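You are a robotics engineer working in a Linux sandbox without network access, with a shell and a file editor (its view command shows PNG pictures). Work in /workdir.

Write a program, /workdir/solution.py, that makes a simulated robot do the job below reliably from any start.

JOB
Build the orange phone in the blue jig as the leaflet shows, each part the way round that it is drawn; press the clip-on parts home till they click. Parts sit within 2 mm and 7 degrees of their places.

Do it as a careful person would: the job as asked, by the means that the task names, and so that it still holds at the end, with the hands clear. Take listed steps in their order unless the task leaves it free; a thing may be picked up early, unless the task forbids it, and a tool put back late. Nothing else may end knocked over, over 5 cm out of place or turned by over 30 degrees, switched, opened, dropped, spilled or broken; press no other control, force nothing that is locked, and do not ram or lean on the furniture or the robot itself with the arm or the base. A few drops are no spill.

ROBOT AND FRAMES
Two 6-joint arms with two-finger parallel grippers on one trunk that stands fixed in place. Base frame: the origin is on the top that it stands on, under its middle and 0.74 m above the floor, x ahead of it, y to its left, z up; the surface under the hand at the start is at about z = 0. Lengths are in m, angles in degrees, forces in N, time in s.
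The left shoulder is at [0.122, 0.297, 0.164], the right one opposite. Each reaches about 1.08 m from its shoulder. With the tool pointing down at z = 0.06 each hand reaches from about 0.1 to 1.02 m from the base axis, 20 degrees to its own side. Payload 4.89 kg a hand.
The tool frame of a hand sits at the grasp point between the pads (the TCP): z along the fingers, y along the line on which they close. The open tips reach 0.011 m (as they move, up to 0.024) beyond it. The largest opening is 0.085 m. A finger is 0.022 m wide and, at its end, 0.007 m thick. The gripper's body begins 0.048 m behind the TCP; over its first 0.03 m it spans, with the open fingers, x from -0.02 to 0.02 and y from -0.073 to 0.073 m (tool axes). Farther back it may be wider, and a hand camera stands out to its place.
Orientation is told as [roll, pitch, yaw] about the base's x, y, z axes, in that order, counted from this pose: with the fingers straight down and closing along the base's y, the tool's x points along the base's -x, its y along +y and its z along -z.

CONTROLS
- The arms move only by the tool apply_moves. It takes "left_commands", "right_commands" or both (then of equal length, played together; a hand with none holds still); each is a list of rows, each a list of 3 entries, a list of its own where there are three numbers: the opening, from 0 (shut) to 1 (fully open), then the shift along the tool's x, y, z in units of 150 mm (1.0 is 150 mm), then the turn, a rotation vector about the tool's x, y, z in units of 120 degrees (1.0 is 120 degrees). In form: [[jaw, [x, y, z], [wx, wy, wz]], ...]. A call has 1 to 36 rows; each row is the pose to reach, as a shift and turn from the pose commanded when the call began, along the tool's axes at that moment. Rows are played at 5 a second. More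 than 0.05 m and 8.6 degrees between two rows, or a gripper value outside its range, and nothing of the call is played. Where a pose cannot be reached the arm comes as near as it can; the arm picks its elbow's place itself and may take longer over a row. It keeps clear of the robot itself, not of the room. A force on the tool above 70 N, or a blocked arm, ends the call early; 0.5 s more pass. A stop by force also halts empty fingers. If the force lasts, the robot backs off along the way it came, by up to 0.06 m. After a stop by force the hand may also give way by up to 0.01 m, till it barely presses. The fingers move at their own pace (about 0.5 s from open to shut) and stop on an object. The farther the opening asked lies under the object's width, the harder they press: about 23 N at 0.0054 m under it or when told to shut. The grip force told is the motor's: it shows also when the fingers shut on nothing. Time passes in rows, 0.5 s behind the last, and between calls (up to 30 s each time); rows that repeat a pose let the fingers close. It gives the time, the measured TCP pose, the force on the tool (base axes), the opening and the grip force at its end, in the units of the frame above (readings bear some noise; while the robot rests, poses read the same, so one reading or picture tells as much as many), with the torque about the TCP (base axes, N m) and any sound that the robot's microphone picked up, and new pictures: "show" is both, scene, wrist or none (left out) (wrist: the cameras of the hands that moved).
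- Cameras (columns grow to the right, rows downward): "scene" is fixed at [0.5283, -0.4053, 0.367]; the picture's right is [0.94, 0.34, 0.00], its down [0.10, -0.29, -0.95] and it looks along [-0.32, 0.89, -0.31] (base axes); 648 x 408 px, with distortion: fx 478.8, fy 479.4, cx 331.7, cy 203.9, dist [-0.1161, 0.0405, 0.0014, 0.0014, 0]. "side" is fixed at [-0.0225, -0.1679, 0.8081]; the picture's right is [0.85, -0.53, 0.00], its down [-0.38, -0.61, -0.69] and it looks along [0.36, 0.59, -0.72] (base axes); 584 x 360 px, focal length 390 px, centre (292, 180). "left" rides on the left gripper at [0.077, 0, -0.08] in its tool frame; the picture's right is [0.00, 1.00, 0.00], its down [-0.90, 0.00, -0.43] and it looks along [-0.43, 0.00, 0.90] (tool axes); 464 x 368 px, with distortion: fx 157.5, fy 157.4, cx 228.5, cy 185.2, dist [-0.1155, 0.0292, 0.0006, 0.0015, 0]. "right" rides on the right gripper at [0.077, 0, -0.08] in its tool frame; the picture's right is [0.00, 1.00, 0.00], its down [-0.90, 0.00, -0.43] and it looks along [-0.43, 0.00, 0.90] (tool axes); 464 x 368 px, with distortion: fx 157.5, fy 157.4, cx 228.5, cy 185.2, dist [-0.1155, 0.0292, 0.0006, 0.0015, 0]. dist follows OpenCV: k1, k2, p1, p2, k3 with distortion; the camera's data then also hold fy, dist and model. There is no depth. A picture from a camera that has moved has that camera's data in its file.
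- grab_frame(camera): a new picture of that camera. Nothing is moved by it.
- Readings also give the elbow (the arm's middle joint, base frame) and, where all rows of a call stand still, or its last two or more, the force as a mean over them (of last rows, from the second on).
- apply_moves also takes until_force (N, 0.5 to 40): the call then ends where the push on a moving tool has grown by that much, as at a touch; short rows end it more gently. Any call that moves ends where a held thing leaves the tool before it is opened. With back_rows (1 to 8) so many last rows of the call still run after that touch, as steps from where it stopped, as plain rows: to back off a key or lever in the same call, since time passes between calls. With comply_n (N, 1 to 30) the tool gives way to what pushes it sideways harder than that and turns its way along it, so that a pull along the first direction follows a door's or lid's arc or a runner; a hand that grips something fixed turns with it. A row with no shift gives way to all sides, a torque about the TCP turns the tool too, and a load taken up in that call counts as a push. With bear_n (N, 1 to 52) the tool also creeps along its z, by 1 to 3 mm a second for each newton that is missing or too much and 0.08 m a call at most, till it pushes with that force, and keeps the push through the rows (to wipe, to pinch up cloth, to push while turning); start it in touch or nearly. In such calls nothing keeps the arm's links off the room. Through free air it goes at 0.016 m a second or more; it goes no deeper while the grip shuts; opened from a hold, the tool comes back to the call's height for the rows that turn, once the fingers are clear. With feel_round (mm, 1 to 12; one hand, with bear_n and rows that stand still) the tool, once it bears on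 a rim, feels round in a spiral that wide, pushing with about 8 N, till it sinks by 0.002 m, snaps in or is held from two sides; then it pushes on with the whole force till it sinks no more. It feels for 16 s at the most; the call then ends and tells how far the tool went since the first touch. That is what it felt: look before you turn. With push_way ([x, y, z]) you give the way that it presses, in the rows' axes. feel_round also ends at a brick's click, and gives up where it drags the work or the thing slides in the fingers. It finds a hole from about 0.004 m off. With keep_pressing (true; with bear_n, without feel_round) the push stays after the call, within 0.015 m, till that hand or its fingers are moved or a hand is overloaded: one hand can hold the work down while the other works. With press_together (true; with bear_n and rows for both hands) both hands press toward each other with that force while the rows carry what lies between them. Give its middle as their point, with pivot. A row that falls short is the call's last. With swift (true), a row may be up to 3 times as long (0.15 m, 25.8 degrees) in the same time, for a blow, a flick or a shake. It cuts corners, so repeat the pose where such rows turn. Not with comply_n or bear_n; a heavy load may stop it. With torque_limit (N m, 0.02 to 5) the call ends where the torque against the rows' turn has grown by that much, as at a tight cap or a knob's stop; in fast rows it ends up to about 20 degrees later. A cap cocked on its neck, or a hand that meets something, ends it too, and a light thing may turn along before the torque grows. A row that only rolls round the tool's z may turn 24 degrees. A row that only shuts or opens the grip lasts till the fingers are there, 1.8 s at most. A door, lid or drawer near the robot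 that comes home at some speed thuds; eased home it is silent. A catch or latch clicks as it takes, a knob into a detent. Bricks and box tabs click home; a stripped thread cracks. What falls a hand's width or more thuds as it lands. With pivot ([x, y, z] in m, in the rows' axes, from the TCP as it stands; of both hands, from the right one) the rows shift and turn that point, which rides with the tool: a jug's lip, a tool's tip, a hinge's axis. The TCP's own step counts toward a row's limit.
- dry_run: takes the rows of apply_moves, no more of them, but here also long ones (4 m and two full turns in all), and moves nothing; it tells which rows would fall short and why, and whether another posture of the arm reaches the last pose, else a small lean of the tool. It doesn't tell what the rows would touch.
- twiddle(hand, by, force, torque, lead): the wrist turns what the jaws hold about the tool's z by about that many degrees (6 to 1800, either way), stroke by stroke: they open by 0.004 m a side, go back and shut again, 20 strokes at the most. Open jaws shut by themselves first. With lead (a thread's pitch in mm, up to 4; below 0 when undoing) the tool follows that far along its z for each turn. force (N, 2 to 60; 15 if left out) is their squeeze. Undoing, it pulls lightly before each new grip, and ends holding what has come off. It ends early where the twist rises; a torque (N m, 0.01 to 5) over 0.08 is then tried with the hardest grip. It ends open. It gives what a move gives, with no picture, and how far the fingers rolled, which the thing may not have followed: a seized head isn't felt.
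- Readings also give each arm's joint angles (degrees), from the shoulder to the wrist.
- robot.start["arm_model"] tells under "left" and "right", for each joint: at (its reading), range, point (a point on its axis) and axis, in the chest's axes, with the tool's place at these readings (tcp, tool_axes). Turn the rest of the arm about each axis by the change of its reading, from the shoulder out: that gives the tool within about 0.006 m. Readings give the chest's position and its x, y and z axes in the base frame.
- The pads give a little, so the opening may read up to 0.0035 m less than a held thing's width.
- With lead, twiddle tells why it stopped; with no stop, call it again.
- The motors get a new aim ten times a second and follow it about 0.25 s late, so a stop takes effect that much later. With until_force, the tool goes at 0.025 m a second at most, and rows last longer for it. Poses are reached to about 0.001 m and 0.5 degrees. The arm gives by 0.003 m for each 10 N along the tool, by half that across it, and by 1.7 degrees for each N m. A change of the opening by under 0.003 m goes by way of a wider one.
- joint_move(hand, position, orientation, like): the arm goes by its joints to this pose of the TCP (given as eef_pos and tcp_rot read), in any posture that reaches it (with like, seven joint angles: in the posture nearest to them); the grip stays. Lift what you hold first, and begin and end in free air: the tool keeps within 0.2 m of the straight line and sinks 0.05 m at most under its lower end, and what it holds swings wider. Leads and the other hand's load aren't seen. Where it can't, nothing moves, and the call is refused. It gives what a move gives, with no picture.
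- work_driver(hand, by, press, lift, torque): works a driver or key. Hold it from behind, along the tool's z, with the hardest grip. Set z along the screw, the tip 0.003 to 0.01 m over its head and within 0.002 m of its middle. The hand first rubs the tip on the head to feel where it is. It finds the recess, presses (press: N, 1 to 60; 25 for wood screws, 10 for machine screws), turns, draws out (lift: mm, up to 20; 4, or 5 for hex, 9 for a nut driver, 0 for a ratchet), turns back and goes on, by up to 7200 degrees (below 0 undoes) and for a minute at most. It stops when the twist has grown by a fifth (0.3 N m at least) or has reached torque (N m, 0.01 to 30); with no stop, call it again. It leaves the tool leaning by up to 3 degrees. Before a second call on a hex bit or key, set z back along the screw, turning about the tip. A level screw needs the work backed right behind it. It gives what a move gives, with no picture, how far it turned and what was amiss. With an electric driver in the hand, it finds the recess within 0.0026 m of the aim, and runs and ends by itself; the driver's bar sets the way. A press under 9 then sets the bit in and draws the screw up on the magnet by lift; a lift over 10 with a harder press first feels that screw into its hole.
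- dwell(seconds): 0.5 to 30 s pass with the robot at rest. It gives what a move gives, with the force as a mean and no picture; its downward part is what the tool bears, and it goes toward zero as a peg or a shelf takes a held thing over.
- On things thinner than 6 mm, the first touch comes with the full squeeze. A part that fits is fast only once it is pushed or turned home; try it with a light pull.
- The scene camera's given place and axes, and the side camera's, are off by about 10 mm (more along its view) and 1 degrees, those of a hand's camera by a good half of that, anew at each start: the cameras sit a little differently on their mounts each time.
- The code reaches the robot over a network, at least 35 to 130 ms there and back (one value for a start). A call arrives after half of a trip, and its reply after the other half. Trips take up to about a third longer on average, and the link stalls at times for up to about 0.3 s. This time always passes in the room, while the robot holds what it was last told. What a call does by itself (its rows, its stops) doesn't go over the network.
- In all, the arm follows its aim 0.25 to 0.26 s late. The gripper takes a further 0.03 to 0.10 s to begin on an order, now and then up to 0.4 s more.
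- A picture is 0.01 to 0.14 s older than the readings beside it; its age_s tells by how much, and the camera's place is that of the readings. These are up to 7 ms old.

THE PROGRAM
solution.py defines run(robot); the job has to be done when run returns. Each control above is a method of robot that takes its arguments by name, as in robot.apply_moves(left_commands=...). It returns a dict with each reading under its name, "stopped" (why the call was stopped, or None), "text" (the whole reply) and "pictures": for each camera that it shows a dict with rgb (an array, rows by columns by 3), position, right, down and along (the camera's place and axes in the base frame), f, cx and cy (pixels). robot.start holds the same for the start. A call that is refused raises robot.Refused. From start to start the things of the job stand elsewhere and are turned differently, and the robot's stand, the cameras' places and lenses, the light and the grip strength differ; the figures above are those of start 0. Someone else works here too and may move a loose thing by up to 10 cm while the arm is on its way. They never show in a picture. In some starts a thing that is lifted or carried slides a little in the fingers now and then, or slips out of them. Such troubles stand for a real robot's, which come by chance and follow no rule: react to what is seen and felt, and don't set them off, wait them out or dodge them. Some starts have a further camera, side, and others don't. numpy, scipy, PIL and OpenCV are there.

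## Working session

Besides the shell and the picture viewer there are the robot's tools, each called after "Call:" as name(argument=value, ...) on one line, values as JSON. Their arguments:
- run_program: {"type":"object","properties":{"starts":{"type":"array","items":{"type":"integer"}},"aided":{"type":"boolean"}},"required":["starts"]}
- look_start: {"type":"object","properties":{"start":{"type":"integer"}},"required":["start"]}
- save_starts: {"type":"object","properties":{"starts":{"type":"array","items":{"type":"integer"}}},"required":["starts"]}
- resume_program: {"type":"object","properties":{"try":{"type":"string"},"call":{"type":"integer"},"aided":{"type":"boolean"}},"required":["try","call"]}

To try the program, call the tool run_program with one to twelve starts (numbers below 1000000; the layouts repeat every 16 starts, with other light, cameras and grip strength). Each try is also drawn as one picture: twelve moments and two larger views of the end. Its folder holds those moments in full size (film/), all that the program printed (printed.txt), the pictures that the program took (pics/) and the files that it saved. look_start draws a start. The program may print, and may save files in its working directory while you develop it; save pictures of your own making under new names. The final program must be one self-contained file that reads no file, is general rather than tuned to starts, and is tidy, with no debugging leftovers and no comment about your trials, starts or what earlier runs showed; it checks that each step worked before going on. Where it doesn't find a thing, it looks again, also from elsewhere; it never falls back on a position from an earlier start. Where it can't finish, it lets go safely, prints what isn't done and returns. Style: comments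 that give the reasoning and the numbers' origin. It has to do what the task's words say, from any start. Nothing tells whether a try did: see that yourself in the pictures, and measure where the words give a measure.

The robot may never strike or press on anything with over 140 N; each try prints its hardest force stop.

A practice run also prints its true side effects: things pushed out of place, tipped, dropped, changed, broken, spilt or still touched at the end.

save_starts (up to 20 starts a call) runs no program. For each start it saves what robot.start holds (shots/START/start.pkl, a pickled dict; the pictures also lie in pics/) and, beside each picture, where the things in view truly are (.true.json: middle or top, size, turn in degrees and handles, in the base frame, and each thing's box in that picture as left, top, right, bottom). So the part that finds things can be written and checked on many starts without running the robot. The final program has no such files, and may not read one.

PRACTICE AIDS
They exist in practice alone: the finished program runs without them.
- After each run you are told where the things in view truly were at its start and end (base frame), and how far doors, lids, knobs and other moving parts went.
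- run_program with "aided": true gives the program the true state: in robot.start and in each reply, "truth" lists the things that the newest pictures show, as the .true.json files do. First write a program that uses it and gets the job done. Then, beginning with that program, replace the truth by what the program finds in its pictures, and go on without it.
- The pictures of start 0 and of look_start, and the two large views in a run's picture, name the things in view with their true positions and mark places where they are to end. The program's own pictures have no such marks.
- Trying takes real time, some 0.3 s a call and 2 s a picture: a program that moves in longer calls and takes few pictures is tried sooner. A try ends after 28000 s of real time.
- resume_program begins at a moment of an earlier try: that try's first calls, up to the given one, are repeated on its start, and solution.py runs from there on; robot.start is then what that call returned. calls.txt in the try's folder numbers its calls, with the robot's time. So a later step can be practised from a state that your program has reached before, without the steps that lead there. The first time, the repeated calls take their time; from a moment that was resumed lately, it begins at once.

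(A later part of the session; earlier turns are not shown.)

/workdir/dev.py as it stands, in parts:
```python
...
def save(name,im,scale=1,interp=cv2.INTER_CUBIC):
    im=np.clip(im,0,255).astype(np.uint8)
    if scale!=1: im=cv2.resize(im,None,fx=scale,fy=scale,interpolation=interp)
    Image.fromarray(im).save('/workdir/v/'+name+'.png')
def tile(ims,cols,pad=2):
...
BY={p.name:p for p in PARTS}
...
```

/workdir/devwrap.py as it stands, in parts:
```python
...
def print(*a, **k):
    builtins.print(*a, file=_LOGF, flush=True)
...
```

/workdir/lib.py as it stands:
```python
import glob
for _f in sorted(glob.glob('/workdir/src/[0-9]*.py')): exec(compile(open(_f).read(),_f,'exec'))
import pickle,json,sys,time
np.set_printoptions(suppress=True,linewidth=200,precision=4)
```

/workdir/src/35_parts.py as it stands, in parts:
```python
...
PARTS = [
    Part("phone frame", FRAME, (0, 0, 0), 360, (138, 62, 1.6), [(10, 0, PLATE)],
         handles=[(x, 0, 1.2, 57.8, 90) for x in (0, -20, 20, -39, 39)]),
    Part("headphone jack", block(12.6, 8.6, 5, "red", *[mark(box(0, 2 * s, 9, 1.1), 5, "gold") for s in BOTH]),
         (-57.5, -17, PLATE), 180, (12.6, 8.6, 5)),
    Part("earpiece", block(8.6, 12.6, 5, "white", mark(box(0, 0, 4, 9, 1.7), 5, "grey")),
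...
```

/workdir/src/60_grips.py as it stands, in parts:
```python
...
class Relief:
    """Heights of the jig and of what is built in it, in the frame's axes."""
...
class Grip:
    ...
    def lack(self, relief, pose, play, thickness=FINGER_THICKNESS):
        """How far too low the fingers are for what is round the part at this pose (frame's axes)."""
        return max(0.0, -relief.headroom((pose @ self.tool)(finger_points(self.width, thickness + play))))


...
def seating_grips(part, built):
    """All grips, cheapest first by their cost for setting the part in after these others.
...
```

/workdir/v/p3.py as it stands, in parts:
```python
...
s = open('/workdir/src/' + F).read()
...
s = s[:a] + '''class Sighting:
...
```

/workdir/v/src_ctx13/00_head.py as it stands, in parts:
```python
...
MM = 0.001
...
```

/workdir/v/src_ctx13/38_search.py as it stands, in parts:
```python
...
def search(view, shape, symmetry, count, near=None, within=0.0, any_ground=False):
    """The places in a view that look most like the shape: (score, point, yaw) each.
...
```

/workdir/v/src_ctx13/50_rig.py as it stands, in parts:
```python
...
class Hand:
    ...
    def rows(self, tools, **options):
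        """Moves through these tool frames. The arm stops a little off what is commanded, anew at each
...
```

```bash
cd /workdir && cat > v/t11.py <<'EOF'
import glob,re,collections
C=collections.Counter(); rows=[]
for p in sorted(glob.glob('/workdir/runs/04[2-9]_*/log.txt')):
    L=open(p).read().splitlines(); cur=[]
    for i,l in enumerate(L):
        if l.startswith('== '):
            name=l[3:].split(':')[0]
            for k,g in cur:
                m=re.search(r'grip s(\d) c([\d.]+) l(-?\d+)>.*short ([\d.]+) cost (\S+) ferry (\w+)',g)
                if m and m[6]=='False':
                    C[name,m[3]!='0']+=1
                    if m[3]!='0' and name in ('wide camera','main camera','square shield','card reader','copper shield'):
                        down=[x for x in L[k:k+10] if x.startswith('  down')]
                        pl=[x for x in L[k:k+12] if 'T placed' in x]
                        rows.append((name,p.split('/')[-2],m[2],m[3],m[4],m[5],down[0][:60] if down else '',pl[0].strip() if pl else ''))
            cur=[]
        elif l.startswith('  grip'): cur.append((i,l))
for n in dict.fromkeys(k[0] for k in C): print(n,C[n,False],C[n,True])
for r in sorted(rows): print(*r)
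EOF
python3 v/t11.py
```

```text
phone frame 40 14
headphone jack 43 10
earpiece 49 1
selfie camera 48 0
vibration motor 49 0
loudspeaker 44 9
main board 45 9
port board 0 48
wide camera 51 2
main camera 54 0
square shield 43 3
card reader 40 8
copper shield 55 0
battery 52 2
link strip 54 0
large bracket 28 13
small bracket 29 10
fingerprint reader 39 0
back cover 34 14
camera cover 43 0
card reader 042_start85 180 -32 1.6 -0.8   down [0.01 0.06 1.28] [ 0.13 -0.34  1.03] [] T placed [ 0.   0.5 -0.2] yaw -178 tilt 0
card reader 042_start87 0 32 1.6 0.4   down [-0.02 -0.2   1.67] [0.21 0.03 1.47] [] T placed [ 0.   0.5 -0.2] yaw 0 tilt 0
card reader 045_start103 0 32 1.6 0.5   down [-0.08  0.27  1.09] [ 0.09 -0.19  1.47] [] T placed [-1.   0.5 -0.2] yaw 2 tilt 0
card reader 045_start94 180 12 1.4 1.4  
card reader 045_start96 180 -22 1.2 3.1   down [-0.36  0.08  1.55] [ 0.2  -0.15  1.45] [] T placed [-0.  -0.5 -0.2] yaw 0 tilt 0
card reader 047_start110 180 12 1.4 1.4  
card reader 049_start126 180 12 1.4 1.3  
card reader 049_start128 180 -22 1.2 3.2   down [0.2  0.11 0.25] [ 0.22 -0.02  1.21] [1] T placed [-0.   0.5 -2.2] yaw -1 tilt 0
square shield 044_start93 90 -12 1.4 -1.4   down [-0.04  0.41  1.42] [-0.33 -0.23  1.37] [] T placed [ 0.5  0.5 -0.2] yaw 90 tilt 0
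square shield 047_start109 90 -12 1.4 -1.5   down [0.46 0.19 0.82] [ 0.02 -0.11  0.99] [] T placed [ 0.5  0.5 -2.2] yaw 89 tilt 0
square shield 049_start125 90 -12 1.4 -1.4   down [0.19 0.51 1.11] [-0.08 -0.08  1.43] [] T placed [-0.5 -0.5 -0.2] yaw 90 tilt 0
wide camera 049_start119 90 -12 1.4 5.4  
wide camera 049_start119 90 22 1.5 5.7   down [-0.04 -0.03  0.65] [-0.17  0.09  1.13] [] T placed [84.  11.  27.8] yaw -91 tilt 22
```

```bash
cd /workdir && cat > v/t12.py <<'EOF'
import sys; sys.path.insert(0,'/workdir'); sys.path.insert(0,'/workdir/v')
from dev import *
for name in ('wide camera','main camera','square shield','card reader','copper shield'):
    part=BY[name]; built=PARTS[:PARTS.index(part)]; relief=Relief(built); kinds={}
    for g in seating_grips(part,built):
        if g.kind not in kinds: kinds[g.kind]=g
    print(name)
    for g in kinds.values():
        if g.cost<4 and g.closing<180: print('  c',g.closing,'l',g.lean,f"cost {g.cost:.1f} tips {g.tips[:,2].min()*1e3:.1f} short {g.short*1e3:.1f}",'lack by reach:',[round(g.lack(relief,part.place,0,t*MM)*1e3,1) for t in (1,2.5,4.2,5.5,7,8.5)])
EOF
python3 v/t12.py
```

```text
wide camera
  c 90 l 0 cost -3.4 tips 0.6 short 1.2 lack by reach: [np.float64(1.2), np.float64(1.2), np.float64(1.2), np.float64(1.2), np.float64(1.2), np.float64(1.2)]
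  c 90 l 0 cost -3.2 tips 0.6 short 1.2 lack by reach: [np.float64(1.2), np.float64(1.2), np.float64(1.2), np.float64(1.2), np.float64(1.2), np.float64(1.2)]
  c 90 l 12 cost -2.4 tips 0.6 short 1.4 lack by reach: [np.float64(1.4), np.float64(1.4), np.float64(1.4), np.float64(1.4), np.float64(1.4), np.float64(1.4)]
  c 90 l -12 cost -2.4 tips 0.6 short 1.4 lack by reach: [np.float64(1.4), np.float64(1.4), np.float64(1.4), np.float64(1.4), np.float64(1.4), np.float64(1.4)]
  c 0 l 0 cost -2.3 tips 1.4 short 1.5 lack by reach: [np.float64(0.4), np.float64(0.4), np.float64(0.4), np.float64(0.4), np.float64(0.4), np.float64(1.5)]
  c 0 l 0 cost -2.1 tips 1.4 short 1.5 lack by reach: [np.float64(0.4), np.float64(0.4), np.float64(0.4), np.float64(0.4), np.float64(0.4), np.float64(1.5)]
  c 90 l 0 cost -2.1 tips 1.4 short 1.5 lack by reach: [np.float64(1.5), np.float64(1.5), np.float64(1.5), np.float64(1.5), np.float64(1.5), np.float64(1.5)]
  c 90 l 22 cost -2.0 tips 0.6 short 1.5 lack by reach: [np.float64(1.5), np.float64(1.5), np.float64(1.5), np.float64(1.5), np.float64(1.5), np.float64(1.5)]
  c 90 l -22 cost -2.0 tips 0.6 short 1.5 lack by reach: [np.float64(1.5), np.float64(1.5), np.float64(1.5), np.float64(1.5), np.float64(1.5), np.float64(1.5)]
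  c 90 l 32 cost -1.5 tips 0.6 short 1.6 lack by reach: [np.float64(1.6), np.float64(1.6), np.float64(1.6), np.float64(1.6), np.float64(1.6), np.float64(1.6)]
  c 90 l -32 cost -1.5 tips 0.6 short 1.6 lack by reach: [np.float64(1.6), np.float64(1.6), np.float64(1.6), np.float64(1.6), np.float64(1.6), np.float64(1.6)]
  c 0 l 12 cost -1.3 tips 1.4 short 1.7 lack by reach: [np.float64(0.6), np.float64(0.6), np.float64(0.6), np.float64(0.6), np.float64(0.6), np.float64(1.7)]
  c 0 l -12 cost -1.3 tips 1.4 short 1.7 lack by reach: [np.float64(0.6), np.float64(0.6), np.float64(0.6), np.float64(0.6), np.float64(0.6), np.float64(1.7)]
  c 90 l 42 cost -1.0 tips 0.6 short 1.7 lack by reach: [np.float64(1.7), np.float64(1.7), np.float64(1.7), np.float64(1.7), np.float64(1.7), np.float64(1.7)]
  c 90 l -42 cost -1.0 tips 0.6 short 1.7 lack by reach: [np.float64(1.7), np.float64(1.7), np.float64(1.7), np.float64(1.7), np.float64(1.7), np.float64(1.7)]
  c 0 l 22 cost -0.9 tips 1.4 short 1.8 lack by reach: [np.float64(0.7), np.float64(0.7), np.float64(0.7), np.float64(0.7), np.float64(0.7), np.float64(1.8)]
  c 0 l -22 cost -0.9 tips 1.4 short 1.8 lack by reach: [np.float64(0.7), np.float64(0.7), np.float64(0.7), np.float64(0.7), np.float64(0.7), np.float64(1.8)]
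  c 0 l 32 cost -0.4 tips 1.4 short 1.9 lack by reach: [np.float64(0.8), np.float64(0.8), np.float64(0.8), np.float64(0.8), np.float64(0.8), np.float64(1.9)]
  c 0 l -32 cost -0.4 tips 1.4 short 1.9 lack by reach: [np.float64(0.8), np.float64(0.8), np.float64(0.8), np.float64(0.8), np.float64(0.8), np.float64(1.9)]
  c 0 l 42 cost 0.2 tips 1.4 short 2.0 lack by reach: [np.float64(0.9), np.float64(0.9), np.float64(0.9), np.float64(0.9), np.float64(0.9), np.float64(2.0)]
  c 0 l -42 cost 0.2 tips 1.4 short 2.0 lack by reach: [np.float64(0.9), np.float64(0.9), np.float64(0.9), np.float64(0.9), np.float64(0.9), np.float64(2.0)]
  c 0 l 0 cost 0.9 tips 1.4 short 1.5 lack by reach: [np.float64(0.4), np.float64(0.4), np.float64(0.4), np.float64(1.5), np.float64(1.5), np.float64(1.5)]
main camera
  c 0 l 0 cost -2.7 tips 0.6 short 2.2 lack by reach: [np.float64(1.2), np.float64(1.2), np.float64(1.2), np.float64(1.2), np.float64(2.0), np.float64(2.2)]
  c 0 l 0 cost -2.6 tips 0.6 short 2.2 lack by reach: [np.float64(1.2), np.float64(1.2), np.float64(1.2), np.float64(1.2), np.float64(2.0), np.float64(2.2)]
  c 0 l 0 cost 0.5 tips 0.6 short 2.3 lack by reach: [np.float64(1.2), np.float64(1.2), np.float64(1.2), np.float64(1.2), np.float64(2.3), np.float64(2.3)]
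square shield
  c 90 l 0 cost -3.2 tips 0.3 short 1.5 lack by reach: [np.float64(1.5), np.float64(1.5), np.float64(1.5), np.float64(1.5), np.float64(1.5), np.float64(1.5)]
  c 90 l 0 cost -3.0 tips 0.3 short 1.5 lack by reach: [np.float64(1.5), np.float64(1.5), np.float64(1.5), np.float64(1.5), np.float64(1.5), np.float64(1.5)]
  c 90 l -12 cost -2.3 tips 0.3 short 1.7 lack by reach: [np.float64(1.7), np.float64(1.7), np.float64(1.7), np.float64(1.7), np.float64(1.7), np.float64(1.7)]
  c 90 l 22 cost -1.8 tips 0.3 short 1.8 lack by reach: [np.float64(1.8), np.float64(1.8), np.float64(1.8), np.float64(1.8), np.float64(1.8), np.float64(1.8)]
  c 90 l -22 cost -1.8 tips 0.3 short 1.8 lack by reach: [np.float64(1.8), np.float64(1.8), np.float64(1.8), np.float64(1.8), np.float64(1.8), np.float64(1.8)]
  c 90 l 12 cost -1.6 tips 0.6 short 2.1 lack by reach: [np.float64(2.1), np.float64(2.1), np.float64(2.1), np.float64(2.1), np.float64(2.1), np.float64(2.1)]
  c 90 l 32 cost -1.3 tips 0.3 short 1.9 lack by reach: [np.float64(1.9), np.float64(1.9), np.float64(1.9), np.float64(1.9), np.float64(1.9), np.float64(1.9)]
  c 90 l -32 cost -1.3 tips 0.3 short 1.9 lack by reach: [np.float64(1.9), np.float64(1.9), np.float64(1.9), np.float64(1.9), np.float64(1.9), np.float64(1.9)]
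  c 90 l 42 cost -0.8 tips 0.3 short 2.0 lack by reach: [np.float64(2.0), np.float64(2.0), np.float64(2.0), np.float64(2.0), np.float64(2.0), np.float64(2.0)]
  c 90 l -42 cost -0.8 tips 0.3 short 2.0 lack by reach: [np.float64(2.0), np.float64(2.0), np.float64(2.0), np.float64(2.0), np.float64(2.0), np.float64(2.0)]
  c 0 l -42 cost 0.3 tips 1.1 short 2.2 lack by reach: [0.0, np.float64(2.2), np.float64(2.2), np.float64(2.2), np.float64(2.2), np.float64(2.2)]
card reader
  c 0 l 0 cost -2.9 tips 0.2 short 1.6 lack by reach: [np.float64(1.6), np.float64(1.6), np.float64(1.6), np.float64(1.6), np.float64(1.6), np.float64(1.6)]
  c 0 l -12 cost -2.2 tips 0.2 short 1.8 lack by reach: [np.float64(1.8), np.float64(1.8), np.float64(1.8), np.float64(1.8), np.float64(1.8), np.float64(1.8)]
  c 0 l -22 cost -1.7 tips 0.2 short 1.9 lack by reach: [np.float64(1.9), np.float64(1.9), np.float64(1.9), np.float64(1.9), np.float64(1.9), np.float64(1.9)]
  c 0 l 32 cost -1.2 tips 0.2 short 2.0 lack by reach: [np.float64(2.0), np.float64(2.0), np.float64(2.0), np.float64(2.0), np.float64(2.0), np.float64(2.0)]
  c 0 l 22 cost -1.2 tips 1.0 short 1.2 lack by reach: [np.float64(1.1), np.float64(1.1), np.float64(1.1), np.float64(1.1), np.float64(1.1), np.float64(1.2)]
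  c 0 l -32 cost -1.0 tips 0.6 short 1.6 lack by reach: [np.float64(1.6), np.float64(1.6), np.float64(1.6), np.float64(1.6), np.float64(1.6), np.float64(1.6)]
  c 0 l 42 cost -0.8 tips 0.2 short 2.1 lack by reach: [np.float64(2.1), np.float64(2.1), np.float64(2.1), np.float64(2.1), np.float64(2.1), np.float64(2.1)]
  c 90 l 0 cost 3.2 tips 1.0 short 3.7 lack by reach: [np.float64(0.8), np.float64(3.7), np.float64(3.7), np.float64(3.7), np.float64(3.7), np.float64(3.7)]
  c 90 l 0 cost 3.5 tips 1.0 short 3.7 lack by reach: [np.float64(0.8), np.float64(3.7), np.float64(3.7), np.float64(3.7), np.float64(3.7), np.float64(3.7)]
copper shield
  c 0 l 0 cost -2.2 tips 0.3 short 2.6 lack by reach: [0.0, np.float64(1.0), np.float64(1.5), np.float64(1.5), np.float64(1.5), np.float64(2.6)]
  c 0 l 12 cost -1.4 tips 0.3 short 2.9 lack by reach: [np.float64(2.6), np.float64(2.6), np.float64(2.9), np.float64(2.9), np.float64(2.9), np.float64(2.9)]
  c 0 l -12 cost -1.1 tips 1.1 short 2.0 lack by reach: [0.0, 0.0, np.float64(0.9), np.float64(0.9), np.float64(0.9), np.float64(2.0)]
  c 0 l 22 cost -0.6 tips 1.1 short 2.1 lack by reach: [0.0, np.float64(0.5), np.float64(0.8), np.float64(0.8), np.float64(0.8), np.float64(2.1)]
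  c 0 l 32 cost -0.6 tips 0.3 short 3.0 lack by reach: [np.float64(0.1), np.float64(1.4), np.float64(1.4), np.float64(1.4), np.float64(1.4), np.float64(3.0)]
  c 0 l 0 cost -0.4 tips 1.1 short 3.5 lack by reach: [np.float64(0.7), np.float64(0.7), np.float64(3.5), np.float64(3.5), np.float64(3.5), np.float64(3.5)]
  c 0 l 42 cost -0.2 tips 0.3 short 3.1 lack by reach: [np.float64(0.2), np.float64(0.2), np.float64(0.2), np.float64(0.2), np.float64(0.2), np.float64(3.1)]
```

```bash
cd /workdir && cp -r src v/src_ctx14 && cat build.sh && ./build.sh final && python3 v/unused.py; wc -l solution.py; grep -n "#D\|pickle\|open(" solution.py; python3 -c "import ast,sys; ast.parse(open('solution.py').read()); import solution; print('ok')"; sed -n 1,80p solution.py
```

```text
#!/bin/bash
# build.sh [extra files]: solution.py = src + extras;  build.sh final: src without the lines that end in #D
cd /workdir
if [ "$1" = final ]; then cat src/[0-9]*.py | grep -v '#D$' > solution.py; else cat src/[0-9]*.py "$@" > solution.py; fi
python3 -m py_compile solution.py
once: ['numpy', '__call__', '__matmul__']
attrs never read: set()
long: []
2276
[]
2276 solution.py
ok
"""Builds the orange phone in the blue jig, part by part in the leaflet's order.

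The hand cameras find the bench, the jig and each part by drawing its shape and comparing that with
their pictures. Whichever hand has the better reach takes the part, lets it down by feel, looks at it
in its place and presses it home. Lengths are in m and angles in degrees, unless a comment says otherwise.
"""
from copy import copy
from functools import cache, cached_property
from itertools import islice, product

import cv2
import numpy as np
from scipy.fft import irfft2, rfft2
from scipy.spatial.transform import Rotation

MM = 0.001
BOTH = (1, -1)
UP = np.array([0, 0, 1.0])


class Trouble(Exception):
    """A step did not work out; the message says what was seen or felt."""


def wrap(angle, period=360.0):
    """The angle (degrees) brought into -period/2 .. period/2."""
    return (angle + period / 2) % period - period / 2


def turn_z(angle):
    c, s = np.cos(np.radians(angle)), np.sin(np.radians(angle))
    return np.array([[c, -s, 0], [s, c, 0], [0, 0, 1.0]])


def turn_by(vector):
    """Rotation matrix of a rotation vector in degrees."""
    return cv2.Rodrigues(np.radians(np.asarray(vector, float)))[0]


def turn_of(matrix):
    """Rotation vector in degrees of a rotation matrix."""
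    return Rotation.from_matrix(matrix).as_rotvec(degrees=True)


def yaw_of(matrix):
    return np.degrees(np.arctan2(matrix[1, 0], matrix[0, 0]))


def unit(vector):
    return vector / np.linalg.norm(vector, axis=-1, keepdims=True)


class Frame:
    """A rigid placement: origin p (m) and axes R (columns)."""

    def __init__(self, p=(0, 0, 0), R=None):
        self.p = np.array(p, float)
        self.R = np.eye(3) if R is None else np.array(R, float)

    def __matmul__(self, other):
        return Frame(self.p + self.R @ other.p, self.R @ other.R)

    def __call__(self, points):
        return np.asarray(points, float) @ self.R.T + self.p

    def inverse(self):
        return Frame(-self.R.T @ self.p, self.R.T)

    def shifted(self, by):
        return Frame(self.p + by, self.R)

    @property
    def yaw(self):
        return yaw_of(self.R)

    @property
    def tilt(self):
        return np.degrees(np.arccos(min(1.0, abs(self.R[2, 2]))))
```

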